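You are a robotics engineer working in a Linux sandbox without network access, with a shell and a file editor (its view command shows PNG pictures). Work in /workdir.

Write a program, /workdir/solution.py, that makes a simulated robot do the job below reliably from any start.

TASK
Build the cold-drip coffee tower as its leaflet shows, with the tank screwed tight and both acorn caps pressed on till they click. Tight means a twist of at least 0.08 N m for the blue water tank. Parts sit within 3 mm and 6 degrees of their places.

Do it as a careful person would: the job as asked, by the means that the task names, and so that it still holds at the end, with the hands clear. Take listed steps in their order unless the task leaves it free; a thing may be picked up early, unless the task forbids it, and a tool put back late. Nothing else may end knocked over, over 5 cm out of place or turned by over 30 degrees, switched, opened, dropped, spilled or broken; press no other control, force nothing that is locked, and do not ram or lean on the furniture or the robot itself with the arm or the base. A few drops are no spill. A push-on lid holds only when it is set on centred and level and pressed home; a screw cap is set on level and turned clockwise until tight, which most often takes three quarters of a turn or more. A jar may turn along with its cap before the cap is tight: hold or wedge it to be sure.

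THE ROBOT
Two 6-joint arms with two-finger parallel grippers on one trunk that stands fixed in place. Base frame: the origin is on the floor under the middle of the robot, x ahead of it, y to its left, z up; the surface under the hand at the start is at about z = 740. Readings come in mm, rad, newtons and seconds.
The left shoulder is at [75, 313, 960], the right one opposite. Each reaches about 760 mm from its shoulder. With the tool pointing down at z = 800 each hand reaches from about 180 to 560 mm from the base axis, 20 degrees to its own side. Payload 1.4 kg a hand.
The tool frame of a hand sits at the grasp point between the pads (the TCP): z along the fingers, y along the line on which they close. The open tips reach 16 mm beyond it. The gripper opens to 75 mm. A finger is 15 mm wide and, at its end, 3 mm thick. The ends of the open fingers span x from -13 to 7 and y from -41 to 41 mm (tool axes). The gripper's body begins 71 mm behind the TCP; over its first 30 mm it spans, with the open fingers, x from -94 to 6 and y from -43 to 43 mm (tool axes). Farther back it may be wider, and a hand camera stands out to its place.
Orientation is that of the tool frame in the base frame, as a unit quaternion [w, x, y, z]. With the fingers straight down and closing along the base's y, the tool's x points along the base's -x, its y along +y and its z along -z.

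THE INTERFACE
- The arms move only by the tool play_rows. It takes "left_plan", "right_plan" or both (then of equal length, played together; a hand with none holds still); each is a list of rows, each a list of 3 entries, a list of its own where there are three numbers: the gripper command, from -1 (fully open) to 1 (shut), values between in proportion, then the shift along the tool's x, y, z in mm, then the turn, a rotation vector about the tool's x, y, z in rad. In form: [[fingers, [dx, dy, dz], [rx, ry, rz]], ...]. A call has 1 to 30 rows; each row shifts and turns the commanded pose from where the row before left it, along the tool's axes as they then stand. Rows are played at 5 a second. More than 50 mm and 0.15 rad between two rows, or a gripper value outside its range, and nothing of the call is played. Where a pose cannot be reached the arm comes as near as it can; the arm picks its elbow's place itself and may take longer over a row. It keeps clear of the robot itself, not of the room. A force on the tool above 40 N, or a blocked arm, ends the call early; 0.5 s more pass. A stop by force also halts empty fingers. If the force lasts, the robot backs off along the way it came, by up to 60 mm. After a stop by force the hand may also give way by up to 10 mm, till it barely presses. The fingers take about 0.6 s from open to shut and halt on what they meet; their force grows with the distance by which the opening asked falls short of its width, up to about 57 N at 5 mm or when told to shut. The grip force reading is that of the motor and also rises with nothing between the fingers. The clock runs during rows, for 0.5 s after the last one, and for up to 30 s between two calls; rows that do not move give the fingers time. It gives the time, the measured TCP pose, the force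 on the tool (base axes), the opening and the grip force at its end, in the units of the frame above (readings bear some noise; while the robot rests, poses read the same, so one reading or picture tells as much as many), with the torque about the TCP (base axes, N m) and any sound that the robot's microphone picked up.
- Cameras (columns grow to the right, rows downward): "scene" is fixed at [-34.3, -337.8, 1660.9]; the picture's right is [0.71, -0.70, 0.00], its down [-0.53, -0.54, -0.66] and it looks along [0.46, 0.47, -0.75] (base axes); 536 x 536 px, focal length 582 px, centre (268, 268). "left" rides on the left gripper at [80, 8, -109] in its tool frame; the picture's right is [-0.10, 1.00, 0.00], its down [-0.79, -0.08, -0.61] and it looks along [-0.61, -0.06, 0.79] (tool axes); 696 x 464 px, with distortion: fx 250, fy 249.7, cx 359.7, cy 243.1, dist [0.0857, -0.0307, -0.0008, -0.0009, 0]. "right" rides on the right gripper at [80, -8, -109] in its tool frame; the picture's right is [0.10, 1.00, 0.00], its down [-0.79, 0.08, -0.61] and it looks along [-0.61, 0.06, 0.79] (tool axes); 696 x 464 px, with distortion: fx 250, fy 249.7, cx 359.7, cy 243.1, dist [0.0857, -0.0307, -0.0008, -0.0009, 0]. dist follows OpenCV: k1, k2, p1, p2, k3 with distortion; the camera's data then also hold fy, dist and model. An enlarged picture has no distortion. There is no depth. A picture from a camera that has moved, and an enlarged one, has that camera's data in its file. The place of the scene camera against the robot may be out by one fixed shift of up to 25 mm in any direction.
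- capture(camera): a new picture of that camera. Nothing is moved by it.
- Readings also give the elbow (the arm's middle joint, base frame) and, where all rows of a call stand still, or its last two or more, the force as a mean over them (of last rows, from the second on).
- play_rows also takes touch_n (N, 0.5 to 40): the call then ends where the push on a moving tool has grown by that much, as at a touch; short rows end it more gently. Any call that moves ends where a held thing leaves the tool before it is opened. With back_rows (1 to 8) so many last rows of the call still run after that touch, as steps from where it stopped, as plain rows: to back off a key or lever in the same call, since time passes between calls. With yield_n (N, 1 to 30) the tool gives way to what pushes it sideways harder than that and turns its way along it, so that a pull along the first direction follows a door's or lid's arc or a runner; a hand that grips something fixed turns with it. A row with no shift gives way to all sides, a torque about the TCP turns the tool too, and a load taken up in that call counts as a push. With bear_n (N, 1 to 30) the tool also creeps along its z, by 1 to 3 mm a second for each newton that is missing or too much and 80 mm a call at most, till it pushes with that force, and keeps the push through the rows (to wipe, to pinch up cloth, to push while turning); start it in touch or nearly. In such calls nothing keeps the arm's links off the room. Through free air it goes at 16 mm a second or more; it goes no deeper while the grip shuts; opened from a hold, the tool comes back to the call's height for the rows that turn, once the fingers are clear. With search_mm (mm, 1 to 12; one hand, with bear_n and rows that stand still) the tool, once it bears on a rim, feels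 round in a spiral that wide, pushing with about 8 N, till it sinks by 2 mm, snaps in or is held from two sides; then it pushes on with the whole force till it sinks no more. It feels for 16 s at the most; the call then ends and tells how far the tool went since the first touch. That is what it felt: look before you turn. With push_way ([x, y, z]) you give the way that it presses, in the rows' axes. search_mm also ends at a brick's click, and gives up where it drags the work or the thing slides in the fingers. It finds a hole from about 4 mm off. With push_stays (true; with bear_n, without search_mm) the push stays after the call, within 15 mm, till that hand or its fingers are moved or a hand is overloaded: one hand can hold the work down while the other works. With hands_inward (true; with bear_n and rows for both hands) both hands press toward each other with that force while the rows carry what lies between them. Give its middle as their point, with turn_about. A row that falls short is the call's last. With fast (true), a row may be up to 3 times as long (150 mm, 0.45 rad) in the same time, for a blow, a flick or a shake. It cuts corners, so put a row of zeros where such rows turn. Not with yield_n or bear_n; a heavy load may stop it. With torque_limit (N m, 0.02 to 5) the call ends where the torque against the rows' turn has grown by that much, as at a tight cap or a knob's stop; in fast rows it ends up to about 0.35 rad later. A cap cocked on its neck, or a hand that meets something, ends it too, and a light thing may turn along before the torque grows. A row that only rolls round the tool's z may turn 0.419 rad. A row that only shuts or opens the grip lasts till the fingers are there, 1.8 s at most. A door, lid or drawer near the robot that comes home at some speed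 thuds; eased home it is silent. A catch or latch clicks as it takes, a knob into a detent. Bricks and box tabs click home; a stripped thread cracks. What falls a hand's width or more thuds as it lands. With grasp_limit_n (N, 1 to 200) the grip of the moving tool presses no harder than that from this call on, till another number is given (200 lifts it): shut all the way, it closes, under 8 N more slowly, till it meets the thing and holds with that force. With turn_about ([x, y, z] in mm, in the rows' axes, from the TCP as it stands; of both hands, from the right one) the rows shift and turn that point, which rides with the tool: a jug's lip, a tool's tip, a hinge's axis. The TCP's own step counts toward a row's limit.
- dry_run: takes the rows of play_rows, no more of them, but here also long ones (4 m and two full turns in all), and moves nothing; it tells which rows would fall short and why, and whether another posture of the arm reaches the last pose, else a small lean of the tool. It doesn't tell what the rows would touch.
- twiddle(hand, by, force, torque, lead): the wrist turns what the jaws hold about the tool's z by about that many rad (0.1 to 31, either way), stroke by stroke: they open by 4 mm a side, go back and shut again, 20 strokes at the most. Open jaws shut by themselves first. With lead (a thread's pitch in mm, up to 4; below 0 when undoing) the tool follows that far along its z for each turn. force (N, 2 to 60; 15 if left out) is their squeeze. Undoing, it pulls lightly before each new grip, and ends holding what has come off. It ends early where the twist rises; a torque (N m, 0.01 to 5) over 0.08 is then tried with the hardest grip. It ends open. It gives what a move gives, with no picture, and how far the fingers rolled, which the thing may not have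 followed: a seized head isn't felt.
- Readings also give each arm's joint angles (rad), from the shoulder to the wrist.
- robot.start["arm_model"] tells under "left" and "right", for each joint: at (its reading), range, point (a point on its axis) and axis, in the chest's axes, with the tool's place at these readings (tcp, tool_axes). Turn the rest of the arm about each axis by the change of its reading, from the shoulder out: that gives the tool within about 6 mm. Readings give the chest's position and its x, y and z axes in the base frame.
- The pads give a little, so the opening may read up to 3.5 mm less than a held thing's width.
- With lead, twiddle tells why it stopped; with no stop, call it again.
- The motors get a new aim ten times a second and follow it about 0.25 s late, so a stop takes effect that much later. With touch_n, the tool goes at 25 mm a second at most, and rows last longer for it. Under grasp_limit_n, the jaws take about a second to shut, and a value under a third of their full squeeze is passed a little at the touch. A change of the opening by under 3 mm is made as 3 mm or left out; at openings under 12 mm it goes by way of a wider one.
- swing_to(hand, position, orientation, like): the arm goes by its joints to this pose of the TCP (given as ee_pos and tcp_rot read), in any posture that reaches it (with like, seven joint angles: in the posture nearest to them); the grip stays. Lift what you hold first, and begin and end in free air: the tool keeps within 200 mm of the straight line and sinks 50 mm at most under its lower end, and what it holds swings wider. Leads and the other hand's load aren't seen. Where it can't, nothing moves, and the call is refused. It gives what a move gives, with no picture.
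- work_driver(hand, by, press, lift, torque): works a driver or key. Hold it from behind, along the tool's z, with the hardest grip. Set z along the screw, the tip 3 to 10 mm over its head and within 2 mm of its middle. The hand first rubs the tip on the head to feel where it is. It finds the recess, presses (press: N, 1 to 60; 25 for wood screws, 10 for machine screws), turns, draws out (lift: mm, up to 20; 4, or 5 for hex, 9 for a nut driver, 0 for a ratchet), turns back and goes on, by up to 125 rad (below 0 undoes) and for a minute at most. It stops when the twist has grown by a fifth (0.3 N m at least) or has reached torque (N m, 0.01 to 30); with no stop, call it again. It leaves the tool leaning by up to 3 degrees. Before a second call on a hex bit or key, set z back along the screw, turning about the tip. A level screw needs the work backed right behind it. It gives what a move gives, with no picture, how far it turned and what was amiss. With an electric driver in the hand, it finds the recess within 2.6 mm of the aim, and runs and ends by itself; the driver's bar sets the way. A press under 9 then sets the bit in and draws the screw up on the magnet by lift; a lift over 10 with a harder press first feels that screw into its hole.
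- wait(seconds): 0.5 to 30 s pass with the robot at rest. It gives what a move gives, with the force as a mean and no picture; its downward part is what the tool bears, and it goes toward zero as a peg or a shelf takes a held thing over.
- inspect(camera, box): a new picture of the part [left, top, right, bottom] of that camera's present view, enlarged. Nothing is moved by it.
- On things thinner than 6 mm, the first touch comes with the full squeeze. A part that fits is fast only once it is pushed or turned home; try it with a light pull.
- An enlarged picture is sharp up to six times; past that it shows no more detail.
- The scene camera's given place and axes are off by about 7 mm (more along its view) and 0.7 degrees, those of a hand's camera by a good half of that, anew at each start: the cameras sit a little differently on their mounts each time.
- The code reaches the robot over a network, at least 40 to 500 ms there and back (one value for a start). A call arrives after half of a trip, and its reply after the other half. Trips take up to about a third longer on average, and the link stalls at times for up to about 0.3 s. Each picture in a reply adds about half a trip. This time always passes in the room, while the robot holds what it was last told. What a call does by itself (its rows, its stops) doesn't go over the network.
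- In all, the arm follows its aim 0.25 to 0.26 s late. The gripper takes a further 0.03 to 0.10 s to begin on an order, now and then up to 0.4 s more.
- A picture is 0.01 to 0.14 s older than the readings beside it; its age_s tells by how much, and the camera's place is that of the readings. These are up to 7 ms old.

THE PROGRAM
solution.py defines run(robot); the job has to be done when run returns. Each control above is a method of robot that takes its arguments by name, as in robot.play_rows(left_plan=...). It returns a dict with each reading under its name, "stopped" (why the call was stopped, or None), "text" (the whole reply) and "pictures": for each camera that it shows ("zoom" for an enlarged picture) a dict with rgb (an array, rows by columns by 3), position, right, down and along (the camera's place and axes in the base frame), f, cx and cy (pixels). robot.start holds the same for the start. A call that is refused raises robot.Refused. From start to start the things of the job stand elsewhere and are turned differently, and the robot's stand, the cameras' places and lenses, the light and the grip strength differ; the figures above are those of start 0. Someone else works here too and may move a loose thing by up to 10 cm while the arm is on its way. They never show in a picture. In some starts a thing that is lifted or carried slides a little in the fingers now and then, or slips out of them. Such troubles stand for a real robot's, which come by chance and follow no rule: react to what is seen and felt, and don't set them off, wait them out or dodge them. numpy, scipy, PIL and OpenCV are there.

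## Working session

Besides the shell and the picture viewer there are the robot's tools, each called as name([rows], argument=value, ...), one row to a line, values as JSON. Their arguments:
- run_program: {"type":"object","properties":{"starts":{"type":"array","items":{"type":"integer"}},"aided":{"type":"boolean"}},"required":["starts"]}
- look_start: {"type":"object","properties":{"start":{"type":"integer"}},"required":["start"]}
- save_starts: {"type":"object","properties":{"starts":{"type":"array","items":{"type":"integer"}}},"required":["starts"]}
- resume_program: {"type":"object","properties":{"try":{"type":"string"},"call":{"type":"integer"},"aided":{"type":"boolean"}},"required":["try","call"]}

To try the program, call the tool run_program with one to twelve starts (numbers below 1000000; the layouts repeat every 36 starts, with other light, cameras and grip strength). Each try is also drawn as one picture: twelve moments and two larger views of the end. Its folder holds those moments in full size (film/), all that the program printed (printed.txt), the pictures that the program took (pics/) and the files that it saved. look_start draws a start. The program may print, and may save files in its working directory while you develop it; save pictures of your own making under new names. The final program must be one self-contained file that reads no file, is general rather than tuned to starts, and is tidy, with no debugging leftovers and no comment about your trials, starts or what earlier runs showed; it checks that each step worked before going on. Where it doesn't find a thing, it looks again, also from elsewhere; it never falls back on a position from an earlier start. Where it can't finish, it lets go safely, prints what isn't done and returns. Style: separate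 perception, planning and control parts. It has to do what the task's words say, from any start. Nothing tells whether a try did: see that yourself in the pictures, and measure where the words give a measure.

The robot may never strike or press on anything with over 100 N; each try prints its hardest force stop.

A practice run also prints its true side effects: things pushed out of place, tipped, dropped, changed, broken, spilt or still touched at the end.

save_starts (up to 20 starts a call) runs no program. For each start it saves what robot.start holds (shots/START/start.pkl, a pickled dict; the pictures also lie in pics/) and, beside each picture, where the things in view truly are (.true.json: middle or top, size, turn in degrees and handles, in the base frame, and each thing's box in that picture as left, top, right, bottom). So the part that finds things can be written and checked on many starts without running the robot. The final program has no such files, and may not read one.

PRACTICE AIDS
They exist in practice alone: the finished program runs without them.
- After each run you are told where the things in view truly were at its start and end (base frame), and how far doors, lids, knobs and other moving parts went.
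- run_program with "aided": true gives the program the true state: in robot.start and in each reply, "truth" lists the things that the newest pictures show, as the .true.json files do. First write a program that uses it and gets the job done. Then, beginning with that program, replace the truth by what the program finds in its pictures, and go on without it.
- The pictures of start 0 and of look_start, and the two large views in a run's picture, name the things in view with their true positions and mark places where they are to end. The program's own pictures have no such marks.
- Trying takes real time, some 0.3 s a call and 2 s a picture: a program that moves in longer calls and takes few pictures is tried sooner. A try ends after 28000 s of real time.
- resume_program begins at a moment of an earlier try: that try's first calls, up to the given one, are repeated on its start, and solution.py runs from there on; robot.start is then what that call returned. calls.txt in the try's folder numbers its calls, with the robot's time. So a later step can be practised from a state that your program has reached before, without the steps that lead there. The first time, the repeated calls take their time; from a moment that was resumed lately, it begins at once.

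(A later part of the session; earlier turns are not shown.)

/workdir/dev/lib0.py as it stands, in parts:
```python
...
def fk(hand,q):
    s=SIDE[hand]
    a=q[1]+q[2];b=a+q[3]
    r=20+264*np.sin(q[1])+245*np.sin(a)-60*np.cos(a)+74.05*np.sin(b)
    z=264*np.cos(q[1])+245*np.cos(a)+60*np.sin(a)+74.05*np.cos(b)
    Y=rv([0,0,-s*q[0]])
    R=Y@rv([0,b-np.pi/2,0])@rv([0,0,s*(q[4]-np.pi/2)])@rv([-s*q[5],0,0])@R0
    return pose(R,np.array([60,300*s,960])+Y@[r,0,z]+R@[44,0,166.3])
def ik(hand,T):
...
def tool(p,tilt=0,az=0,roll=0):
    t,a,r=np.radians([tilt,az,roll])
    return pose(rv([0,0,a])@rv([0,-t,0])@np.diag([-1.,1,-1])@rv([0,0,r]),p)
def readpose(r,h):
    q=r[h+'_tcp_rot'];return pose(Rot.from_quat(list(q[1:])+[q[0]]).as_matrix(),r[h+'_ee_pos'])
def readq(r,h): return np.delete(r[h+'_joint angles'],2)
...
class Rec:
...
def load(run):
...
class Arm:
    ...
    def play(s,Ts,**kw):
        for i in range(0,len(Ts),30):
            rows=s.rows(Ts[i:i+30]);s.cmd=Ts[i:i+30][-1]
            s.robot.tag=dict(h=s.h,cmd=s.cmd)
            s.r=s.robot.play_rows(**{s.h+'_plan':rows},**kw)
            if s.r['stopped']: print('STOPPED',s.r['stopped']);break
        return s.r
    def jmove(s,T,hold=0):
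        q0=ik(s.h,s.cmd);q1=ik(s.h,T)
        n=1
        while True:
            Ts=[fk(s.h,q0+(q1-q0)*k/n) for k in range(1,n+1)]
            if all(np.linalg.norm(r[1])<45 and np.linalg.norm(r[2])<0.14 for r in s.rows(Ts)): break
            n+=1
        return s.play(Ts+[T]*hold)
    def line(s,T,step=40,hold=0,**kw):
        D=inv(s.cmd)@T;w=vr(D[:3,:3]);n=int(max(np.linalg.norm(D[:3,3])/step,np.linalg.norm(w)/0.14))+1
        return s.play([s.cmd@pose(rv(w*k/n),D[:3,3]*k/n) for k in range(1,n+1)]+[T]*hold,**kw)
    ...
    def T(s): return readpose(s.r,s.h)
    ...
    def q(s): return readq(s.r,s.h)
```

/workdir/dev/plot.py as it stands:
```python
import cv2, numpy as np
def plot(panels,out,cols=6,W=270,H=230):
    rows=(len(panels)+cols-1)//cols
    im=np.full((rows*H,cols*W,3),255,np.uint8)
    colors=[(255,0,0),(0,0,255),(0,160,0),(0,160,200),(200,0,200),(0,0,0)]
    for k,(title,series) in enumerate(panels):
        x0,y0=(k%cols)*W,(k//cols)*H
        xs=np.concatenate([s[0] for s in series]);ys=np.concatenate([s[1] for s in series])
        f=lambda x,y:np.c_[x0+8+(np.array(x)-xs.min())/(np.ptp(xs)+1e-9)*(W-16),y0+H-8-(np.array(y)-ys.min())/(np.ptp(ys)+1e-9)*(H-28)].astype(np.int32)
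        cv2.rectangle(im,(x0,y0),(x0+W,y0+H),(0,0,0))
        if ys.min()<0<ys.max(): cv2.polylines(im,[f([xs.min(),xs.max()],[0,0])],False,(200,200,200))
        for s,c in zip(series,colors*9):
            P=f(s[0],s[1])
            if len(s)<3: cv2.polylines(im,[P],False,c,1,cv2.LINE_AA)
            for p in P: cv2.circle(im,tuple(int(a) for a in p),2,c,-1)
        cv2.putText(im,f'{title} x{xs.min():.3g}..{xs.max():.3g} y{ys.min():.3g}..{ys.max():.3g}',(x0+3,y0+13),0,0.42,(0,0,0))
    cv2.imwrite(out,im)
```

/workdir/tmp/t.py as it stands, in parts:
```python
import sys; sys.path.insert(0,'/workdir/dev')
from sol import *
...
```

```bash
cd /workdir && cat > solution.py <<'E'
import sys,os; sys.path.insert(0,'/workdir/dev')
from lib0 import *
S={'left':[(300,330,980,10,60,10),(380,270,940,0,20,0),(330,190,1030,25,15,-25),(370,70,950,5,-35,0),(480,140,960,15,25,20),(430,200,1060,35,-50,-30),(480,330,950,15,-40,-20),(470,460,960,20,50,-10),(330,380,1040,15,-15,15),(360,500,950,5,5,0)],
'right':[(340,-260,950,5,15,0),(480,-230,960,20,10,-15),(400,-200,1060,35,65,30),(500,-150,960,25,60,20),(360,-10,1000,15,50,15),(450,20,970,25,10,0),(470,-60,960,20,-10,-20),(380,-110,940,0,-15,0),(300,-120,970,10,-25,-15),(330,-260,1040,20,5,15)]}
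def run(robot):
    sys.stdout=open('out.txt','w',buffering=1)
    robot=Rec(robot)
    A={h:Arm(robot,h) for h in S}
    A['right'].jmove(tool([300,-330,1000],10,0))
    for h in S:
        for s in S[h]:
            A[h].jmove(tool(s[:3],*s[3:]),hold=1)
            robot.inspect(camera=h,box=[0,0,696,464]);robot.inspect(camera=h,box=[165,0,555,260])
    if not os.getcwd().endswith(('start2','start3')): return
    L=A['left'];R=A['right'];T=tool([525,205,900],30,-11);q0=ik('left',T)
    L.jmove(tool([480,205,960],30,-11));L.line(T,hold=1)
    rng=np.random.default_rng(0)
    def go(tag,*qs):
        L.play([fk('left',q) for q in qs]);print(tag,*((qs[-1]-q0)*1000).round(1),*((ik('left',L.T)-q0)*1000).round(1),*(L.T[:3,3]-T[:3,3]).round(2))
    w=np.array([0,0,0,1,1,1.])*1e-3
    for d in list(range(0,24,2))+list(range(24,-16,-2)): go('A',q0+d*w)
    for k in range(16):
        d=rng.uniform(-10,10,6);go('B',q0+(d-40)*w,q0+(d-40)*w,q0+(d-12)*w,q0+d*w)
    for d in range(0,36,3): go('C',q0+[0,d*1e-3,0,0,0,0])
    L.line(T)
    for k in range(20):
        d=rng.uniform(-8,8,6);q=q0.copy();q[3:]=(ik('left',L.T)+(d+np.sign(d)*[0,0,0,10,7,7])*w)[3:];go('D',q)
    def rep(n,a=L): print(n,a.cmd[:3,3].round(1),a.T[:3,3],a.r['stopped'],[l for l in a.r['text'].split('\n') if not l.startswith(('left_','right_','chest','time'))])
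    L.line(tool([480,205,980],10,-11));rep('E0')
    L.line(tool([480,205,1100],10,-11));rep('E1')
    L.line(tool([480,205,980],10,-11));rep('E2')
    L.jmove(tool([420,60,1000],55,-40));rep('F0')
    R.jmove(tool([420,-60,1050],55,40));rep('F1',R)
    for y in (-20,10,30,50,60):
        R.line(tool([420,y,1050],55,40));rep('F',R)
    robot.inspect(camera='right',box=[0,0,696,464]);robot.capture(camera='scene')
    R.line(tool([420,-60,1050],55,40));rep('F',R)
E
```

```text
(no output)
```

run_program(starts=[2,3,4,5,6,7,8,9,10,11,12,13], aided=true)

```text
start 2: the program ran to its end; ended at 131 s after 157 calls; force stops 0; side effects: none; picture: runs/008_start2/film.png
truly, at the start (base frame, mm): tower base middle [538.0, 176.0, 753.0], turned -119.0 degrees; cork pad middle [409.0, 579.0, 756.0], turned -118.0 degrees; small carafe middle [396.0, 490.0, 770.0], turned -115.0 degrees; carafe funnel middle [356.0, 390.0, 750.0], turned -74.0 degrees; two-pin post middle [646.0, 20.0, 809.0], turned -93.0 degrees; two-pin post middle [642.0, -40.0, 809.0], turned -93.0 degrees; round-hole shelf middle [500.0, 432.0, 757.0], turned -84.0 degrees; brass collar middle [365.0, 308.0, 747.0], turned -86.0 degrees; amber brew cup middle [378.0, 223.0, 770.0], turned -78.0 degrees; stemmed filter middle [381.0, 151.0, 765.0], turned -115.0 degrees; drip dish middle [391.0, 43.0, 747.0], turned -66.0 degrees; socket post middle [639.0, -100.0, 798.0], turned -93.0 degrees; socket post middle [636.0, -160.0, 798.0], turned -93.0 degrees; square-hole shelf middle [593.0, 442.0, 757.0], turned -84.0 degrees; drip valve middle [494.0, 2.0, 772.0], turned -85.0 degrees; tank lid middle [335.0, -105.0, 752.0], turned -118.0 degrees
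truly, at the end (base frame, mm): tower base middle [538.0, 176.0, 753.0], turned -119.0 degrees; cork pad middle [409.0, 579.0, 756.0], turned -118.0 degrees; small carafe middle [396.0, 490.0, 770.0], turned -115.0 degrees; carafe funnel middle [356.0, 390.0, 750.0], turned -74.0 degrees; two-pin post middle [646.0, 20.0, 809.0], turned -93.0 degrees; two-pin post middle [642.0, -40.0, 809.0], turned -93.0 degrees; round-hole shelf middle [500.0, 432.0, 757.0], turned -84.0 degrees; brass collar middle [365.0, 308.0, 747.0], turned -86.0 degrees; amber brew cup middle [378.0, 223.0, 770.0], turned -78.0 degrees; stemmed filter middle [381.0, 151.0, 765.0], turned -115.0 degrees; drip dish middle [391.0, 43.0, 747.0], turned -66.0 degrees; socket post middle [639.0, -100.0, 798.0], turned -93.0 degrees; socket post middle [636.0, -160.0, 798.0], turned -93.0 degrees; square-hole shelf middle [593.0, 442.0, 757.0], turned -84.0 degrees; drip valve middle [494.0, 2.0, 772.0], turned -85.0 degrees; tank lid middle [335.0, -105.0, 752.0], turned -118.0 degrees

start 3: the program ran to its end; ended at 170 s after 157 calls; force stops 0; side effects: none; picture: runs/008_start3/film.png
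truly, at the start (base frame, mm): tower base middle [563.0, 222.0, 753.0], turned -119.0 degrees; cork pad middle [386.0, 603.0, 756.0], turned -63.0 degrees; small carafe middle [374.0, 494.0, 770.0], turned -104.0 degrees; carafe funnel middle [383.0, 406.0, 750.0], turned -90.0 degrees; two-pin post middle [586.0, 18.0, 809.0], turned -62.0 degrees; two-pin post middle [614.0, -35.0, 809.0], turned -62.0 degrees; round-hole shelf middle [508.0, 527.0, 757.0], turned -114.0 degrees; brass collar middle [421.0, 326.0, 747.0], turned -104.0 degrees; amber brew cup middle [362.0, 208.0, 770.0], turned -75.0 degrees; stemmed filter middle [439.0, 139.0, 765.0], turned -107.0 degrees; drip dish middle [376.0, 35.0, 747.0], turned -83.0 degrees; socket post middle [642.0, -88.0, 798.0], turned -62.0 degrees; socket post middle [670.0, -141.0, 798.0], turned -62.0 degrees; square-hole shelf middle [593.0, 489.0, 757.0], turned -114.0 degrees; drip valve middle [461.0, 42.0, 772.0], turned -76.0 degrees; tank lid middle [367.0, -136.0, 752.0], turned -112.0 degrees
truly, at the end (base frame, mm): tower base middle [563.0, 222.0, 753.0], turned -119.0 degrees; cork pad middle [386.0, 603.0, 756.0], turned -63.0 degrees; small carafe middle [374.0, 494.0, 770.0], turned -104.0 degrees; carafe funnel middle [383.0, 406.0, 750.0], turned -90.0 degrees; two-pin post middle [586.0, 18.0, 809.0], turned -62.0 degrees; two-pin post middle [614.0, -35.0, 809.0], turned -62.0 degrees; round-hole shelf middle [508.0, 527.0, 757.0], turned -114.0 degrees; brass collar middle [421.0, 326.0, 747.0], turned -104.0 degrees; amber brew cup middle [362.0, 208.0, 770.0], turned -75.0 degrees; stemmed filter middle [439.0, 139.0, 765.0], turned -107.0 degrees; drip dish middle [376.0, 35.0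, 747.0], turned -83.0 degrees; socket post middle [642.0, -88.0, 798.0], turned -62.0 degrees; socket post middle [670.0, -141.0, 798.0], turned -62.0 degrees; square-hole shelf middle [593.0, 489.0, 757.0], turned -114.0 degrees; drip valve middle [461.0, 42.0, 772.0], turned -76.0 degrees; tank lid middle [367.0, -136.0, 752.0], turned -112.0 degrees

start 4: the program ran to its end; ended at 48 s after 61 calls; force stops 0; side effects: none; picture: runs/008_start4/film.png
truly, at the start (base frame, mm): tower base middle [548.0, 220.0, 753.0], turned -74.0 degrees; cork pad middle [417.0, 631.0, 756.0], turned -73.0 degrees; small carafe middle [385.0, 510.0, 770.0], turned -91.0 degrees; carafe funnel middle [459.0, 420.0, 750.0], turned -58.0 degrees; two-pin post middle [751.0, 21.0, 809.0], turned -109.0 degrees; two-pin post middle [732.0, -36.0, 809.0], turned -109.0 degrees; round-hole shelf middle [547.0, 471.0, 757.0], turned -85.0 degrees; brass collar middle [406.0, 336.0, 747.0], turned -94.0 degrees; amber brew cup middle [422.0, 246.0, 770.0], turned -60.0 degrees; stemmed filter middle [388.0, 176.0, 765.0], turned -92.0 degrees; drip dish middle [438.0, 42.0, 747.0], turned -75.0 degrees; socket post middle [713.0, -93.0, 798.0], turned -109.0 degrees; socket post middle [693.0, -150.0, 798.0], turned -109.0 degrees; square-hole shelf middle [639.0, 479.0, 757.0], turned -85.0 degrees; drip valve middle [515.0, 30.0, 772.0], turned -88.0 degrees; tank lid middle [408.0, -87.0, 752.0], turned -128.0 degrees
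truly, at the end (base frame, mm): tower base middle [548.0, 220.0, 753.0], turned -74.0 degrees; cork pad middle [417.0, 631.0, 756.0], turned -73.0 degrees; small carafe middle [385.0, 510.0, 770.0], turned -91.0 degrees; carafe funnel middle [459.0, 420.0, 750.0], turned -58.0 degrees; two-pin post middle [751.0, 21.0, 809.0], turned -109.0 degrees; two-pin post middle [732.0, -36.0, 809.0], turned -109.0 degrees; round-hole shelf middle [547.0, 471.0, 757.0], turned -85.0 degrees; brass collar middle [406.0, 336.0, 747.0], turned -94.0 degrees; amber brew cup middle [422.0, 246.0, 770.0], turned -60.0 degrees; stemmed filter middle [388.0, 176.0, 765.0], turned -92.0 degrees; drip dish middle [438.0, 42.0, 747.0], turned -75.0 degrees; socket post middle [713.0, -93.0, 798.0], turned -109.0 degrees; socket post middle [693.0, -150.0, 798.0], turned -109.0 degrees; square-hole shelf middle [639.0, 479.0, 757.0], turned -85.0 degrees; drip valve middle [515.0, 30.0, 772.0], turned -88.0 degrees; tank lid middle [408.0, -87.0, 752.0], turned -128.0 degrees

start 5: the program ran to its end; ended at 56 s after 61 calls; force stops 0; side effects: none; picture: runs/008_start5/film.png
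truly, at the start (base frame, mm): tower base middle [552.0, 235.0, 753.0], turned -78.0 degrees; cork pad middle [356.0, 594.0, 756.0], turned -108.0 degrees; small carafe middle [394.0, 483.0, 770.0], turned -100.0 degrees; carafe funnel middle [449.0, 393.0, 750.0], turned -89.0 degrees; two-pin post middle [682.0, 43.0, 809.0], turned -85.0 degrees; two-pin post middle [687.0, -17.0, 809.0], turned -85.0 degrees; round-hole shelf middle [525.0, 450.0, 757.0], turned -86.0 degrees; brass collar middle [379.0, 313.0, 747.0], turned -118.0 degrees; amber brew cup middle [411.0, 201.0, 770.0], turned -98.0 degrees; stemmed filter middle [328.0, 148.0, 765.0], turned -55.0 degrees; drip dish middle [377.0, 66.0, 747.0], turned -85.0 degrees; socket post middle [692.0, -77.0, 798.0], turned -85.0 degrees; socket post middle [697.0, -136.0, 798.0], turned -85.0 degrees; square-hole shelf middle [618.0, 456.0, 757.0], turned -86.0 degrees; drip valve middle [471.0, 19.0, 772.0], turned -78.0 degrees; tank lid middle [498.0, -181.0, 752.0], turned -84.0 degrees
truly, at the end (base frame, mm): tower base middle [552.0, 235.0, 753.0], turned -78.0 degrees; cork pad middle [356.0, 594.0, 756.0], turned -108.0 degrees; small carafe middle [394.0, 483.0, 770.0], turned -100.0 degrees; carafe funnel middle [449.0, 393.0, 750.0], turned -89.0 degrees; two-pin post middle [682.0, 43.0, 809.0], turned -85.0 degrees; two-pin post middle [687.0, -17.0, 809.0], turned -85.0 degrees; round-hole shelf middle [525.0, 450.0, 757.0], turned -86.0 degrees; brass collar middle [379.0, 313.0, 747.0], turned -118.0 degrees; amber brew cup middle [411.0, 201.0, 770.0], turned -98.0 degrees; stemmed filter middle [328.0, 148.0, 765.0], turned -55.0 degrees; drip dish middle [377.0, 66.0, 747.0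], turned -85.0 degrees; socket post middle [692.0, -77.0, 798.0], turned -85.0 degrees; socket post middle [697.0, -136.0, 798.0], turned -85.0 degrees; square-hole shelf middle [618.0, 456.0, 757.0], turned -86.0 degrees; drip valve middle [471.0, 19.0, 772.0], turned -78.0 degrees; tank lid middle [498.0, -181.0, 752.0], turned -84.0 degrees

start 6: the program ran to its end; ended at 55 s after 61 calls; force stops 0; side effects: none; picture: runs/008_start6/film.png
truly, at the start (base frame, mm): tower base middle [548.0, 207.0, 753.0], turned -61.0 degrees; cork pad middle [420.0, 632.0, 756.0], turned -70.0 degrees; small carafe middle [408.0, 483.0, 770.0], turned -111.0 degrees; carafe funnel middle [413.0, 402.0, 750.0], turned -69.0 degrees; two-pin post middle [661.0, -11.0, 809.0], turned -113.0 degrees; two-pin post middle [638.0, -66.0, 809.0], turned -113.0 degrees; round-hole shelf middle [508.0, 450.0, 757.0], turned -94.0 degrees; brass collar middle [366.0, 307.0, 747.0], turned -108.0 degrees; amber brew cup middle [416.0, 208.0, 770.0], turned -90.0 degrees; stemmed filter middle [409.0, 145.0, 765.0], turned -76.0 degrees; drip dish middle [330.0, 41.0, 747.0], turned -115.0 degrees; socket post middle [614.0, -121.0, 798.0], turned -113.0 degrees; socket post middle [591.0, -177.0, 798.0], turned -113.0 degrees; square-hole shelf middle [601.0, 444.0, 757.0], turned -94.0 degrees; drip valve middle [494.0, -19.0, 772.0], turned -94.0 degrees; tank lid middle [403.0, -206.0, 752.0], turned -103.0 degrees
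truly, at the end (base frame, mm): tower base middle [548.0, 207.0, 753.0], turned -61.0 degrees; cork pad middle [420.0, 632.0, 756.0], turned -70.0 degrees; small carafe middle [408.0, 483.0, 770.0], turned -111.0 degrees; carafe funnel middle [413.0, 402.0, 750.0], turned -69.0 degrees; two-pin post middle [661.0, -11.0, 809.0], turned -113.0 degrees; two-pin post middle [638.0, -66.0, 809.0], turned -113.0 degrees; round-hole shelf middle [508.0, 450.0, 757.0], turned -94.0 degrees; brass collar middle [366.0, 307.0, 747.0], turned -108.0 degrees; amber brew cup middle [416.0, 208.0, 770.0], turned -90.0 degrees; stemmed filter middle [409.0, 145.0, 765.0], turned -76.0 degrees; drip dish middle [330.0, 41.0, 747.0], turned -115.0 degrees; socket post middle [614.0, -121.0, 798.0], turned -113.0 degrees; socket post middle [591.0, -177.0, 798.0], turned -113.0 degrees; square-hole shelf middle [601.0, 444.0, 757.0], turned -94.0 degrees; drip valve middle [494.0, -19.0, 772.0], turned -94.0 degrees; tank lid middle [403.0, -206.0, 752.0], turned -103.0 degrees

start 7: the program ran to its end; ended at 61 s after 61 calls; force stops 0; side effects: none; picture: runs/008_start7/film.png
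truly, at the start (base frame, mm): tower base middle [497.0, 172.0, 753.0], turned -111.0 degrees; cork pad middle [337.0, 599.0, 756.0], turned -117.0 degrees; small carafe middle [374.0, 479.0, 770.0], turned -104.0 degrees; carafe funnel middle [451.0, 457.0, 750.0], turned -83.0 degrees; two-pin post middle [569.0, 23.0, 809.0], turned -87.0 degrees; two-pin post middle [572.0, -36.0, 809.0], turned -87.0 degrees; round-hole shelf middle [543.0, 473.0, 757.0], turned -104.0 degrees; brass collar middle [373.0, 334.0, 747.0], turned -101.0 degrees; amber brew cup middle [363.0, 198.0, 770.0], turned -92.0 degrees; stemmed filter middle [375.0, 135.0, 765.0], turned -90.0 degrees; drip dish middle [340.0, 54.0, 747.0], turned -111.0 degrees; socket post middle [575.0, -96.0, 798.0], turned -87.0 degrees; socket post middle [578.0, -156.0, 798.0], turned -87.0 degrees; square-hole shelf middle [633.0, 451.0, 757.0], turned -104.0 degrees; drip valve middle [481.0, 22.0, 772.0], turned -87.0 degrees; tank lid middle [382.0, -101.0, 752.0], turned -97.0 degrees
truly, at the end (base frame, mm): tower base middle [497.0, 172.0, 753.0], turned -111.0 degrees; cork pad middle [337.0, 599.0, 756.0], turned -117.0 degrees; small carafe middle [374.0, 479.0, 770.0], turned -104.0 degrees; carafe funnel middle [451.0, 457.0, 750.0], turned -83.0 degrees; two-pin post middle [569.0, 23.0, 809.0], turned -87.0 degrees; two-pin post middle [572.0, -36.0, 809.0], turned -87.0 degrees; round-hole shelf middle [543.0, 473.0, 757.0], turned -104.0 degrees; brass collar middle [373.0, 334.0, 747.0], turned -101.0 degrees; amber brew cup middle [363.0, 198.0, 770.0], turned -92.0 degrees; stemmed filter middle [375.0, 135.0, 765.0], turned -90.0 degrees; drip dish middle [340.0, 54.0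, 747.0], turned -111.0 degrees; socket post middle [575.0, -96.0, 798.0], turned -87.0 degrees; socket post middle [578.0, -156.0, 798.0], turned -87.0 degrees; square-hole shelf middle [633.0, 451.0, 757.0], turned -104.0 degrees; drip valve middle [481.0, 22.0, 772.0], turned -87.0 degrees; tank lid middle [382.0, -101.0, 752.0], turned -97.0 degrees

start 8: the program ran to its end; ended at 57 s after 61 calls; force stops 0; side effects: none; picture: runs/008_start8/film.png
truly, at the start (base frame, mm): tower base middle [494.0, 203.0, 753.0], turned -108.0 degrees; cork pad middle [337.0, 610.0, 756.0], turned -89.0 degrees; small carafe middle [329.0, 480.0, 770.0], turned -82.0 degrees; carafe funnel middle [446.0, 365.0, 750.0], turned -111.0 degrees; two-pin post middle [601.0, 19.0, 809.0], turned -92.0 degrees; two-pin post middle [599.0, -41.0, 809.0], turned -92.0 degrees; round-hole shelf middle [489.0, 508.0, 757.0], turned -100.0 degrees; brass collar middle [365.0, 328.0, 747.0], turned -75.0 degrees; amber brew cup middle [355.0, 217.0, 770.0], turned -85.0 degrees; stemmed filter middle [358.0, 129.0, 765.0], turned -75.0 degrees; drip dish middle [356.0, 57.0, 747.0], turned -118.0 degrees; socket post middle [597.0, -101.0, 798.0], turned -92.0 degrees; socket post middle [594.0, -161.0, 798.0], turned -92.0 degrees; square-hole shelf middle [580.0, 492.0, 757.0], turned -100.0 degrees; drip valve middle [505.0, 52.0, 772.0], turned -111.0 degrees; tank lid middle [425.0, -206.0, 752.0], turned -122.0 degrees
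truly, at the end (base frame, mm): tower base middle [494.0, 203.0, 753.0], turned -108.0 degrees; cork pad middle [337.0, 610.0, 756.0], turned -89.0 degrees; small carafe middle [329.0, 480.0, 770.0], turned -82.0 degrees; carafe funnel middle [446.0, 365.0, 750.0], turned -111.0 degrees; two-pin post middle [601.0, 19.0, 809.0], turned -92.0 degrees; two-pin post middle [599.0, -41.0, 809.0], turned -92.0 degrees; round-hole shelf middle [489.0, 508.0, 757.0], turned -100.0 degrees; brass collar middle [365.0, 328.0, 747.0], turned -75.0 degrees; amber brew cup middle [355.0, 217.0, 770.0], turned -85.0 degrees; stemmed filter middle [358.0, 129.0, 765.0], turned -75.0 degrees; drip dish middle [356.0, 57.0, 747.0], turned -118.0 degrees; socket post middle [597.0, -101.0, 798.0], turned -92.0 degrees; socket post middle [594.0, -161.0, 798.0], turned -92.0 degrees; square-hole shelf middle [580.0, 492.0, 757.0], turned -100.0 degrees; drip valve middle [505.0, 52.0, 772.0], turned -111.0 degrees; tank lid middle [425.0, -206.0, 752.0], turned -122.0 degrees

start 9: the program ran to its end; ended at 44 s after 61 calls; force stops 0; side effects: none; picture: runs/008_start9/film.png
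truly, at the start (base frame, mm): tower base middle [489.0, 217.0, 753.0], turned -82.0 degrees; cork pad middle [384.0, 612.0, 756.0], turned -79.0 degrees; small carafe middle [400.0, 477.0, 770.0], turned -79.0 degrees; carafe funnel middle [483.0, 356.0, 750.0], turned -90.0 degrees; two-pin post middle [642.0, 77.0, 809.0], turned -93.0 degrees; two-pin post middle [639.0, 17.0, 809.0], turned -93.0 degrees; round-hole shelf middle [508.0, 489.0, 757.0], turned -102.0 degrees; brass collar middle [358.0, 303.0, 747.0], turned -87.0 degrees; amber brew cup middle [362.0, 217.0, 770.0], turned -83.0 degrees; stemmed filter middle [351.0, 151.0, 765.0], turned -80.0 degrees; drip dish middle [413.0, 49.0, 747.0], turned -119.0 degrees; socket post middle [636.0, -43.0, 798.0], turned -93.0 degrees; socket post middle [633.0, -103.0, 798.0], turned -93.0 degrees; square-hole shelf middle [599.0, 470.0, 757.0], turned -102.0 degrees; tank lid middle [512.0, -198.0, 752.0], turned -110.0 degrees; acorn cap middle [506.0, -101.0, 750.0], turned -85.0 degrees
truly, at the end (base frame, mm): tower base middle [489.0, 217.0, 753.0], turned -82.0 degrees; cork pad middle [384.0, 612.0, 756.0], turned -79.0 degrees; small carafe middle [400.0, 477.0, 770.0], turned -79.0 degrees; carafe funnel middle [483.0, 356.0, 750.0], turned -90.0 degrees; two-pin post middle [642.0, 77.0, 809.0], turned -93.0 degrees; two-pin post middle [639.0, 17.0, 809.0], turned -93.0 degrees; round-hole shelf middle [508.0, 489.0, 757.0], turned -102.0 degrees; brass collar middle [358.0, 303.0, 747.0], turned -87.0 degrees; amber brew cup middle [362.0, 217.0, 770.0], turned -83.0 degrees; stemmed filter middle [351.0, 151.0, 765.0], turned -80.0 degrees; drip dish middle [413.0, 49.0, 747.0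], turned -119.0 degrees; socket post middle [636.0, -43.0, 798.0], turned -93.0 degrees; socket post middle [633.0, -103.0, 798.0], turned -93.0 degrees; square-hole shelf middle [599.0, 470.0, 757.0], turned -102.0 degrees; drip valve middle [493.0, 63.0, 772.0], turned -89.0 degrees; tank lid middle [512.0, -198.0, 752.0], turned -110.0 degrees

start 10: the program ran to its end; ended at 42 s after 61 calls; force stops 0; side effects: none; picture: runs/008_start10/film.png
truly, at the start (base frame, mm): tower base middle [532.0, 225.0, 753.0], turned -88.0 degrees; cork pad middle [411.0, 633.0, 756.0], turned -62.0 degrees; small carafe middle [422.0, 485.0, 770.0], turned -53.0 degrees; carafe funnel middle [490.0, 388.0, 750.0], turned -69.0 degrees; two-pin post middle [607.0, -15.0, 809.0], turned -81.0 degrees; two-pin post middle [616.0, -74.0, 809.0], turned -81.0 degrees; round-hole shelf middle [529.0, 519.0, 757.0], turned -88.0 degrees; brass collar middle [398.0, 329.0, 747.0], turned -86.0 degrees; amber brew cup middle [411.0, 244.0, 770.0], turned -86.0 degrees; stemmed filter middle [342.0, 163.0, 765.0], turned -59.0 degrees; drip dish middle [340.0, 70.0, 747.0], turned -101.0 degrees; socket post middle [625.0, -134.0, 798.0], turned -81.0 degrees; socket post middle [634.0, -193.0, 798.0], turned -81.0 degrees; square-hole shelf middle [622.0, 523.0, 757.0], turned -88.0 degrees; drip valve middle [498.0, 76.0, 772.0], turned -97.0 degrees; tank lid middle [402.0, -140.0, 752.0], turned -103.0 degrees
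truly, at the end (base frame, mm): tower base middle [532.0, 225.0, 753.0], turned -88.0 degrees; cork pad middle [411.0, 633.0, 756.0], turned -62.0 degrees; small carafe middle [422.0, 485.0, 770.0], turned -53.0 degrees; carafe funnel middle [490.0, 388.0, 750.0], turned -69.0 degrees; two-pin post middle [607.0, -15.0, 809.0], turned -81.0 degrees; two-pin post middle [616.0, -74.0, 809.0], turned -81.0 degrees; round-hole shelf middle [529.0, 519.0, 757.0], turned -88.0 degrees; brass collar middle [398.0, 329.0, 747.0], turned -86.0 degrees; amber brew cup middle [411.0, 244.0, 770.0], turned -86.0 degrees; stemmed filter middle [342.0, 163.0, 765.0], turned -59.0 degrees; drip dish middle [340.0, 70.0, 747.0], turned -101.0 degrees; socket post middle [625.0, -134.0, 798.0], turned -81.0 degrees; socket post middle [634.0, -193.0, 798.0], turned -81.0 degrees; square-hole shelf middle [622.0, 523.0, 757.0], turned -88.0 degrees; drip valve middle [498.0, 76.0, 772.0], turned -97.0 degrees; tank lid middle [402.0, -140.0, 752.0], turned -103.0 degrees

start 11: the program ran to its end; ended at 64 s after 61 calls; force stops 0; side effects: none; picture: runs/008_start11/film.png
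truly, at the start (base frame, mm): tower base middle [489.0, 236.0, 753.0], turned -80.0 degrees; cork pad middle [335.0, 590.0, 756.0], turned -102.0 degrees; small carafe middle [411.0, 484.0, 770.0], turned -107.0 degrees; carafe funnel middle [447.0, 376.0, 750.0], turned -91.0 degrees; two-pin post middle [639.0, 146.0, 809.0], turned -93.0 degrees; two-pin post middle [636.0, 86.0, 809.0], turned -93.0 degrees; round-hole shelf middle [532.0, 468.0, 757.0], turned -100.0 degrees; brass collar middle [330.0, 331.0, 747.0], turned -103.0 degrees; amber brew cup middle [363.0, 213.0, 770.0], turned -105.0 degrees; stemmed filter middle [375.0, 134.0, 765.0], turned -86.0 degrees; drip dish middle [395.0, 37.0, 747.0], turned -99.0 degrees; socket post middle [633.0, 27.0, 798.0], turned -93.0 degrees; socket post middle [629.0, -33.0, 798.0], turned -93.0 degrees; square-hole shelf middle [624.0, 451.0, 757.0], turned -100.0 degrees; drip valve middle [487.0, 66.0, 772.0], turned -98.0 degrees; tank lid middle [421.0, -220.0, 752.0], turned -102.0 degrees
truly, at the end (base frame, mm): tower base middle [489.0, 236.0, 753.0], turned -80.0 degrees; cork pad middle [335.0, 590.0, 756.0], turned -102.0 degrees; small carafe middle [411.0, 484.0, 770.0], turned -107.0 degrees; carafe funnel middle [447.0, 376.0, 750.0], turned -91.0 degrees; two-pin post middle [639.0, 146.0, 809.0], turned -93.0 degrees; two-pin post middle [636.0, 86.0, 809.0], turned -93.0 degrees; round-hole shelf middle [532.0, 468.0, 757.0], turned -100.0 degrees; brass collar middle [330.0, 331.0, 747.0], turned -103.0 degrees; amber brew cup middle [363.0, 213.0, 770.0], turned -105.0 degrees; stemmed filter middle [375.0, 134.0, 765.0], turned -86.0 degrees; drip dish middle [395.0, 37.0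, 747.0], turned -99.0 degrees; socket post middle [633.0, 27.0, 798.0], turned -93.0 degrees; socket post middle [629.0, -33.0, 798.0], turned -93.0 degrees; square-hole shelf middle [624.0, 451.0, 757.0], turned -100.0 degrees; drip valve middle [487.0, 66.0, 772.0], turned -98.0 degrees; tank lid middle [421.0, -220.0, 752.0], turned -102.0 degrees

start 12: the program ran to its end; ended at 66 s after 61 calls; force stops 0; side effects: none; picture: runs/008_start12/film.png
truly, at the start (base frame, mm): tower base middle [554.0, 170.0, 753.0], turned -77.0 degrees; cork pad middle [507.0, 628.0, 756.0], turned -85.0 degrees; small carafe middle [387.0, 476.0, 770.0], turned -88.0 degrees; carafe funnel middle [385.0, 405.0, 750.0], turned -94.0 degrees; two-pin post middle [671.0, 31.0, 809.0], turned -73.0 degrees; two-pin post middle [689.0, -27.0, 809.0], turned -73.0 degrees; round-hole shelf middle [500.0, 428.0, 757.0], turned -78.0 degrees; brass collar middle [382.0, 327.0, 747.0], turned -82.0 degrees; amber brew cup middle [343.0, 197.0, 770.0], turned -97.0 degrees; stemmed filter middle [408.0, 162.0, 765.0], turned -89.0 degrees; drip dish middle [382.0, 50.0, 747.0], turned -106.0 degrees; socket post middle [706.0, -84.0, 798.0], turned -73.0 degrees; socket post middle [723.0, -141.0, 798.0], turned -73.0 degrees; square-hole shelf middle [591.0, 447.0, 757.0], turned -78.0 degrees; drip valve middle [498.0, 0.0, 772.0], turned -97.0 degrees; tank lid middle [505.0, -196.0, 752.0], turned -109.0 degrees
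truly, at the end (base frame, mm): tower base middle [554.0, 170.0, 753.0], turned -77.0 degrees; cork pad middle [507.0, 628.0, 756.0], turned -85.0 degrees; small carafe middle [387.0, 476.0, 770.0], turned -88.0 degrees; carafe funnel middle [385.0, 405.0, 750.0], turned -94.0 degrees; two-pin post middle [671.0, 31.0, 809.0], turned -73.0 degrees; two-pin post middle [689.0, -27.0, 809.0], turned -73.0 degrees; round-hole shelf middle [500.0, 428.0, 757.0], turned -78.0 degrees; brass collar middle [382.0, 327.0, 747.0], turned -82.0 degrees; amber brew cup middle [343.0, 197.0, 770.0], turned -97.0 degrees; stemmed filter middle [408.0, 162.0, 765.0], turned -89.0 degrees; drip dish middle [382.0, 50.0, 747.0], turned -106.0 degrees; socket post middle [706.0, -84.0, 798.0], turned -73.0 degrees; socket post middle [723.0, -141.0, 798.0], turned -73.0 degrees; square-hole shelf middle [591.0, 447.0, 757.0], turned -78.0 degrees; drip valve middle [498.0, 0.0, 772.0], turned -97.0 degrees; tank lid middle [505.0, -196.0, 752.0], turned -109.0 degrees

start 13: the program ran to its end; ended at 68 s after 61 calls; force stops 0; side effects: none; picture: runs/008_start13/film.png
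truly, at the start (base frame, mm): tower base middle [515.0, 208.0, 753.0], turned -127.0 degrees; cork pad middle [444.0, 622.0, 756.0], turned -126.0 degrees; small carafe middle [383.0, 512.0, 770.0], turned -107.0 degrees; carafe funnel middle [331.0, 383.0, 750.0], turned -109.0 degrees; two-pin post middle [690.0, 45.0, 809.0], turned -85.0 degrees; two-pin post middle [696.0, -15.0, 809.0], turned -85.0 degrees; round-hole shelf middle [500.0, 482.0, 757.0], turned -93.0 degrees; brass collar middle [354.0, 297.0, 747.0], turned -61.0 degrees; amber brew cup middle [336.0, 195.0, 770.0], turned -93.0 degrees; stemmed filter middle [375.0, 135.0, 765.0], turned -90.0 degrees; drip dish middle [356.0, 65.0, 747.0], turned -113.0 degrees; socket post middle [701.0, -74.0, 798.0], turned -85.0 degrees; socket post middle [707.0, -134.0, 798.0], turned -85.0 degrees; square-hole shelf middle [593.0, 476.0, 757.0], turned -93.0 degrees; drip valve middle [488.0, 2.0, 772.0], turned -89.0 degrees; tank lid middle [402.0, -197.0, 752.0], turned -101.0 degrees
truly, at the end (base frame, mm): tower base middle [515.0, 208.0, 753.0], turned -127.0 degrees; cork pad middle [444.0, 622.0, 756.0], turned -126.0 degrees; small carafe middle [383.0, 512.0, 770.0], turned -107.0 degrees; carafe funnel middle [331.0, 383.0, 750.0], turned -109.0 degrees; two-pin post middle [690.0, 45.0, 809.0], turned -85.0 degrees; two-pin post middle [696.0, -15.0, 809.0], turned -85.0 degrees; round-hole shelf middle [500.0, 482.0, 757.0], turned -93.0 degrees; brass collar middle [354.0, 297.0, 747.0], turned -61.0 degrees; amber brew cup middle [336.0, 195.0, 770.0], turned -93.0 degrees; stemmed filter middle [375.0, 135.0, 765.0], turned -90.0 degrees; drip dish middle [356.0, 65.0,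 747.0], turned -113.0 degrees; socket post middle [701.0, -74.0, 798.0], turned -85.0 degrees; socket post middle [707.0, -134.0, 798.0], turned -85.0 degrees; square-hole shelf middle [593.0, 476.0, 757.0], turned -93.0 degrees; drip valve middle [488.0, 2.0, 772.0], turned -89.0 degrees; tank lid middle [402.0, -197.0, 752.0], turned -101.0 degrees
```

```bash
cd /workdir && grep -v '^[ABCD] ' runs/008_start2/out.txt | cut -c1-420; cat > tmp/t.py <<'E'
import sys; sys.path.insert(0,'/workdir/dev')
import numpy as np
from plot import plot
P=[]
D={s:{t:np.array([[float(x) for x in l.split()[1:]] for l in open(f'runs/008_start{s}/out.txt') if l.startswith(t+' ')]) for t in 'ABCD'} for s in (2,3)}
for j in (3,4,5): P.append((f'A J{j+1}',[(D[s]['A'][:,j],D[s]['A'][:,6+j]) for s in D]))
P.append(('C J2',[(D[s]['C'][:,1],D[s]['C'][:,7]) for s in D]))
for j in (3,4,5): P.append((f'B lag J{j+1}',[(D[s]['B'][:,j],D[s]['B'][:,j]-D[s]['B'][:,6+j],0) for s in D]))
P.append(('B J1-3 drift',[(np.arange(16),D[s]['B'][:,6+j]-D[s]['B'][0,6+j]) for s in D for j in range(3)]))
for j in (3,4,5): P.append((f'D J{j+1}',[(D[s]['D'][1:,j]-D[s]['D'][:-1,6+j],np.diff(D[s]['D'][:,6+j]),0) for s in D]))
P.append(('A xy',[(np.arange(32),D[s]['A'][:,12+j]) for s in D for j in range(2)]))
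plot(P,'tmp/m.png',4,380,280)
E
python3 tmp/t.py
```

```text
E0 [480. 205. 980.] [478.1 206.3 982.3] None ["left joints allow a turn about the tool's z of: [2.094, -2.094]"]
E1 [ 480.  205. 1100.] [ 478.2  205.3 1011. ] None ['left hand out of reach, approached as far as the arm can: row 1 (row 1: joint 4 at its end (1 is at the shoulder); short by 11.0 mm and 0.0 rad)', "left joints allow a turn about the tool's z of: [2.094, -2.094]"]
E2 [480. 205. 980.] [479.7 206.3 889.5] None ["left joints allow a turn about the tool's z of: [2.094, -2.094]"]
F0 [ 420.   60. 1000.] [420.3  63.2 907.8] None ["left joints allow a turn about the tool's z of: [1.92, -2.094]"]
F1 [ 420.  -60. 1050.] [ 420.8  -62.  1056.1] None ["right joints allow a turn about the tool's z of: [2.094, -1.92]"]
F [ 420.  -20. 1050.] [ 416.2  -23.5 1051.2] None ["right joints allow a turn about the tool's z of: [2.094, -2.094]"]
F [ 420.   10. 1050.] [ 418.     7.5 1051.2] None ["right joints allow a turn about the tool's z of: [2.094, -2.094]"]
F [ 420.   30. 1050.] [ 420.    28.3 1051.7] None ["right joints allow a turn about the tool's z of: [2.094, 0.0]"]
F [ 420.   50. 1050.] [ 420.2   36.4 1052.8] None ['right hand out of reach, approached as far as the arm can: row 1 (row 1: the arm would meet the other arm; short by 12.0 mm and 0.0 rad)', "right joints allow a turn about the tool's z of: [1.92, 0.0]"]
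F [ 420.   60. 1050.] [ 420.2   36.4 1052.8] None ['right hand out of reach, approached as far as the arm can: row 1 (row 1: the arm would meet the other arm; short by 10.0 mm and 0.0 rad)', "right joints allow a turn about the tool's z of: [1.92, 0.0]"]
F [ 420.  -60. 1050.] [ 423.6  -77.8 1054. ] None ["right joints allow a turn about the tool's z of: [2.269, -1.92]"]
```

View /workdir/tmp/m.png

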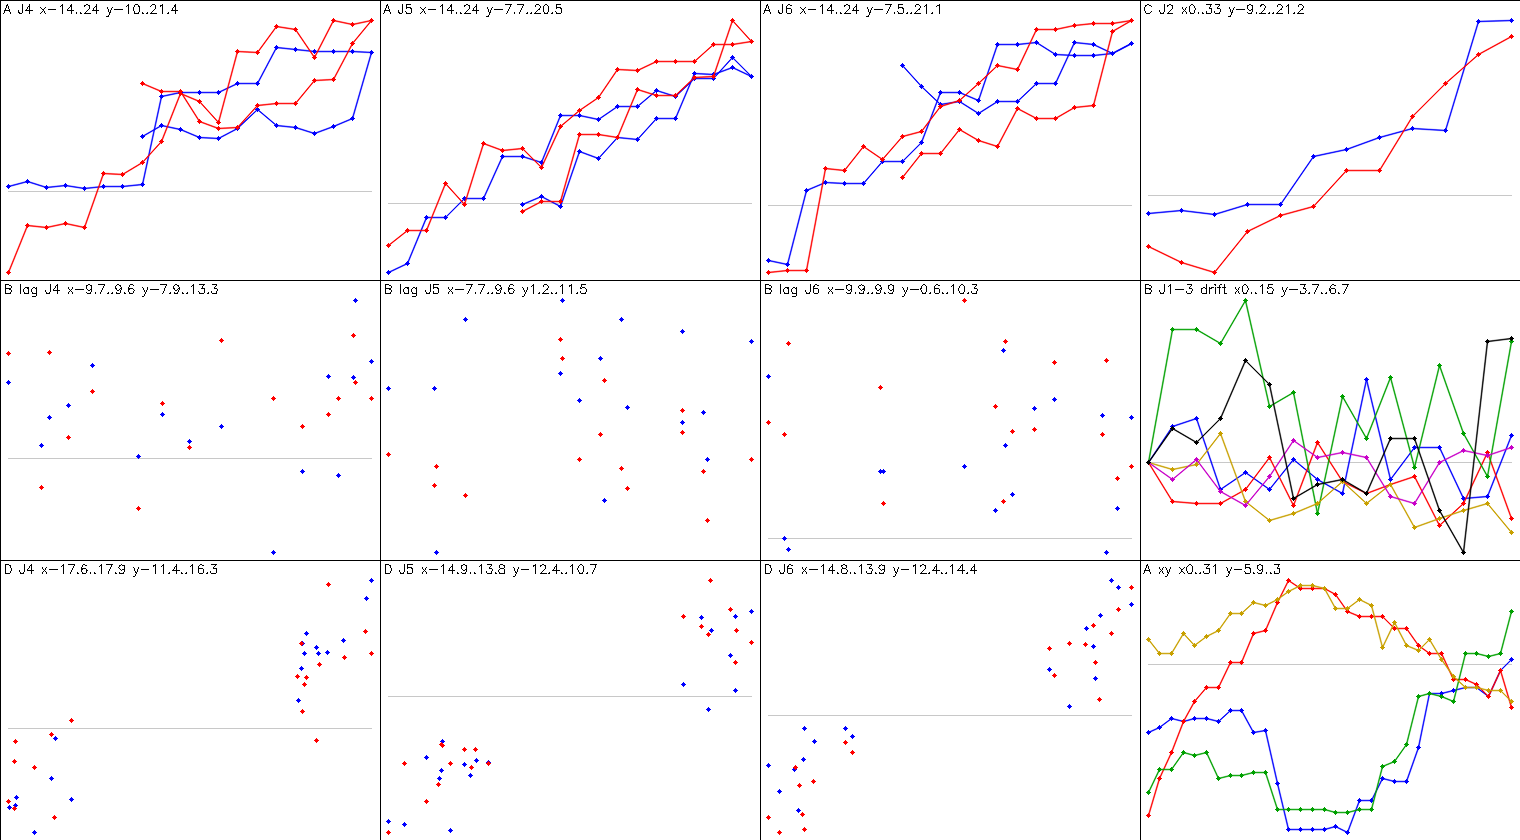

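```bash
cd /workdir && cat > tmp/t.py <<'E'
import sys; sys.path.insert(0,'/workdir/dev')
from lib0 import *
np.set_printoptions(precision=1)
for s in (2,):
    L=[e for e in load(f'runs/008_start{s}') if e['name']=='play_rows'][23:]
    q0=ik('left',tool([525,205,900],30,-11))
    for k,e in enumerate(L[:60]):
        if 14<k<32: continue
        c=e['tag']['cmd'];T=readpose(e['r'],'left')
        print(k,'cmd',((ik('left',c)-q0)*1000).round(0).astype(int),'q',((readq(e['r'],'left')-q0)*1000).round(0).astype(int),'ik',((ik('left',T)-q0)*1000).round(0).astype(int),'err',T[:3,3]-c[:3,3],e['r']['left_wrist_force'],round(e['r']['time_s'],1))
E
python3 tmp/t.py
```

```text
0 cmd [0 0 0 0 0 0] q [10 -1 -2  9  0 15] ik [10 -2 -1  7  0 16] err [-2.4 -5.3  0.4] [-3.3, 0.8, -1.1] 46.6
1 cmd [0 0 0 2 2 2] q [ 8 -1 -2  9  0 12] ik [ 8 -2 -1  8  1 13] err [-1.8 -4.3  0.9] [-2.5, -0.6, -0.1] 47.4
2 cmd [0 0 0 4 4 4] q [ 6 -2 -2  8  0 12] ik [ 6 -1 -2  8  0 12] err [-1.1 -3.8  0.8] [-0.6, -0.7, 0.6] 48.1
3 cmd [0 0 0 6 6 6] q [ 5 -1  0  6  5 10] ik [ 6 -2  0  7  6 12] err [-0.8 -3.   0.6] [-5.1, 0.2, -1.0] 48.9
4 cmd [0 0 0 8 8 8] q [ 5 -2  0  8  5 10] ik [ 4 -2  1  7  5 10] err [-0.3 -2.6  0.7] [0.9, -0.4, 0.7] 49.6
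5 cmd [ 0  0  0 10 10 10] q [ 3 -2  0  8  7 12] ik [ 4 -2  0  8  7 12] err [ 0.1 -2.5  1. ] [-1.9, -0.2, -2.1] 50.4
6 cmd [ 0  0  0 12 12 12] q [ 3 -1  0  8  7 12] ik [ 4  0 -2 10  7 12] err [ 0.4 -2.8  1. ] [-2.3, -0.3, 0.1] 51.2
7 cmd [ 0  0  0 14 14 14] q [ 1 -2  0  8  7 12] ik [ 3 -1 -1  8 10 14] err [ 1.2 -2.2  1.3] [-0.2, -1.0, 0.3] 51.9
8 cmd [ 0  0  0 16 16 16] q [ 1 -2  0  8  7 12] ik [ 3 -1 -1  8 10 14] err [ 1.6 -2.6  1.4] [1.1, -0.4, 0.5] 52.7
9 cmd [ 0  0  0 18 18 18] q [ 1 -1  2  8 12 17] ik [ 2 -2  4  7 15 19] err [ 1.2 -1.9  0.5] [-1.7, -0.3, -0.3] 53.5
10 cmd [ 0  0  0 20 20 20] q [ 1 -2  2  8 12 17] ik [ 2 -2  3  8 14 18] err [ 1.7 -2.1  0.9] [1.2, 0.0, 1.3] 54.2
11 cmd [ 0  0  0 22 22 22] q [ 1 -2  7 11 16 19] ik [ 1 -3  9  9 15 17] err [ 0.2 -1.5 -0.5] [-0.8, 1.0, -0.5] 55.0
12 cmd [ 0  0  0 24 24 24] q [-1 -2  7 18 16 17] ik [ 0 -3  8 17 14 18] err [-1. -1. -1.] [-2.4, -0.4, -1.5] 55.7
13 cmd [ 0  0  0 22 22 22] q [ 1 -1  7 18 16 19] ik [ 1 -2  8 17 16 17] err [-1.4 -1.  -1.3] [-2.8, 0.2, -0.3] 56.5
14 cmd [ 0  0  0 20 20 20] q [ 1 -1  7 18 16 19] ik [ 0 -2  8 17 14 17] err [-1.8 -0.6 -1.3] [-2.5, 0.6, 0.4] 57.3
32 cmd [  0   0   0 -10   6   8] q [ -1  -2   0 -18  -3   3] ik [ -1  -1  -3 -16  -4   3] err [ 2.1 -1.5  2. ] [4.8, -1.0, 1.2] 71.7
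33 cmd [  0   0   0   9   6 -10] q [ -1  -2   0  -3  -2 -16] ik [  1  -3   3  -5   0 -17] err [ 2.2 -1.6  1.4] [2.9, -0.6, 0.5] 73.1
34 cmd [ 0  0  0 -6  7  1] q [  1  -2   2 -11   2  -2] ik [  1  -3   3 -11   0  -2] err [ 0.1 -1.5  0.8] [-1.4, 0.4, -0.4] 74.7
35 cmd [ 0  0  0 -8  3  3] q [ -2  -2   2 -11  -7  -6] ik [ -2  -3   2 -11  -7  -5] err [ 0.2 -0.6  0.9] [0.6, -0.5, 0.9] 76.0
36 cmd [ 0  0  0 10  4  3] q [-2 -2  3  4 -5 -2] ik [-1 -2  4  1 -3 -1] err [ 0.8 -0.6  0.4] [0.1, -0.3, -0.7] 77.4
37 cmd [ 0  0  0  4  1 -4] q [-2 -1  0 11 -5 -6] ik [-2 -1  0 12 -8 -7] err [-1.6 -0.1 -0. ] [-4.1, 0.7, -1.2] 78.7
38 cmd [ 0  0  0 -3  1 -4] q [-2 -2 -2 -1 -7 -6] ik [-1 -3  0 -3 -6 -7] err [-0.  -0.8  1.3] [-1.6, 0.6, -0.3] 80.1
39 cmd [ 0  0  0  8 -5  2] q [ -2  -2  -2   6 -14   0] ik [ -1   0  -5   9 -13   1] err [ 1.  -0.8  1.6] [-2.5, 0.7, -2.0] 81.5
40 cmd [ 0  0  0 -5  8 -9] q [ -2  -2   0 -11   2  -7] ik [ -2  -2   0 -13   3  -8] err [ 1.9 -0.3  1.6] [-1.1, 0.4, -1.0] 82.8
41 cmd [ 0  0  0  6 -5 -9] q [ 1 -2 -2  6 -7 -9] ik [ 3 -2 -2  7 -7 -9] err [ 0.1 -1.5  1.6] [-1.5, 0.1, -0.7] 84.2
42 cmd [ 0  0  0  2 -4  3] q [ -2  -2   0  -1 -14   3] ik [ -2  -2   1  -1 -15   1] err [ 0.3 -1.1  0.9] [-0.1, 0.4, 0.4] 85.5
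43 cmd [ 0  0  0 -8  3  9] q [ -1  -1  -4 -10  -2   8] ik [ 0 -2 -3 -9 -1  9] err [ 1.1 -0.7  1.8] [-3.0, 0.7, -1.1] 86.9
44 cmd [ 0  0  0 -1  2 10] q [-1 -1 -2 -3 -5  5] ik [ 0 -4  1 -5 -7  5] err [ 0.5 -1.3  1.6] [-1.3, 1.3, 0.1] 88.3
45 cmd [0 0 0 0 1 6] q [ -2  -2  -2  -1 -10   0] ik [ -2  -3  -2  -2 -11   0] err [ 0.8 -0.7  1.9] [-1.1, 0.4, -0.6] 89.6
46 cmd [ 0  0  0  9 -8  5] q [ -2  -2  -2   2 -16   0] ik [ -2  -1  -3   2 -16  -1] err [ 2.5 -0.5  2. ] [3.0, -1.5, 1.4] 91.0
47 cmd [ 0  0  0  7 10  9] q [-1 -2  0  2 -2  7] ik [ 0 -3  2  0  0  8] err [ 0.8 -1.9  1.4] [0.1, 0.4, 0.9] 92.3
48 cmd [0 0 0 0 0 0] q [-1 -2  0  4  0  7] ik [ 0 -2  0  4 -1  6] err [-0.7 -0.4  0.8] [0.0, 0.5, -0.8] 93.1
49 cmd [0 3 0 0 0 0] q [-2 -2  0  2 -2  7] ik [-2 -2 -1  3 -2  6] err [-0.2  0.6  2.1] [3.1, -1.3, 0.7] 93.9
50 cmd [0 6 0 0 0 0] q [-2 -2  2  1  0  7] ik [-1 -2  3  1  1  6] err [-0.4  0.3  2.7] [1.0, 0.3, 0.1] 94.6
51 cmd [0 9 0 0 0 0] q [-1 -1  2  2  0  7] ik [ 0 -1  3  1 -1  5] err [-0.6 -0.2  3.6] [-3.0, 0.0, -0.3] 95.4
52 cmd [ 0 12  0  0  0  0] q [-1 -1  2  2  0  7] ik [ 0 -1  3  1 -1  5] err [-0.4 -0.3  5. ] [-2.2, 0.9, 1.1] 96.2
53 cmd [ 0 15  0  0  0  0] q [-2  5  2  2 -2  7] ik [-3  5  0  4 -3  6] err [-0.3  0.7  4.2] [-1.5, -0.1, 0.6] 96.9
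54 cmd [ 0 18  0  0  0  0] q [-1  5  2  2  0  7] ik [ 0  6 -1  5  0  5] err [-0.1 -0.   5.5] [-2.8, 0.9, 1.1] 97.7
55 cmd [ 0 21  0  0  0  0] q [-2  6  2  2 -2  7] ik [-2  7  1  1 -2  7] err [0.3 0.  5.8] [-2.4, -0.4, -0.1] 98.6
56 cmd [ 0 24  0  0  0  0] q [-2 10  2  1 -2  7] ik [-2  8  4 -1 -3  6] err [0.1 0.2 6. ] [-1.2, 0.5, 1.3] 99.3
57 cmd [ 0 27  0  0  0  0] q [-2 10  3 -3 -2  7] ik [-2  8  6 -5 -2  6] err [0.6 0.2 7.1] [-0.4, 0.5, 1.5] 100.1
58 cmd [ 0 30  0  0  0  0] q [-1 20  3  2  0  7] ik [ 0 21  2  3  0  6] err [-0.7 -0.1  3.1] [-3.6, -0.6, -0.6] 100.8
59 cmd [ 0 33  0  0  0  0] q [-1 20  3  2  0  7] ik [ 0 21  1  4  1  6] err [-0.4 -0.2  4.7] [0.6, -0.8, 0.8] 101.6
```

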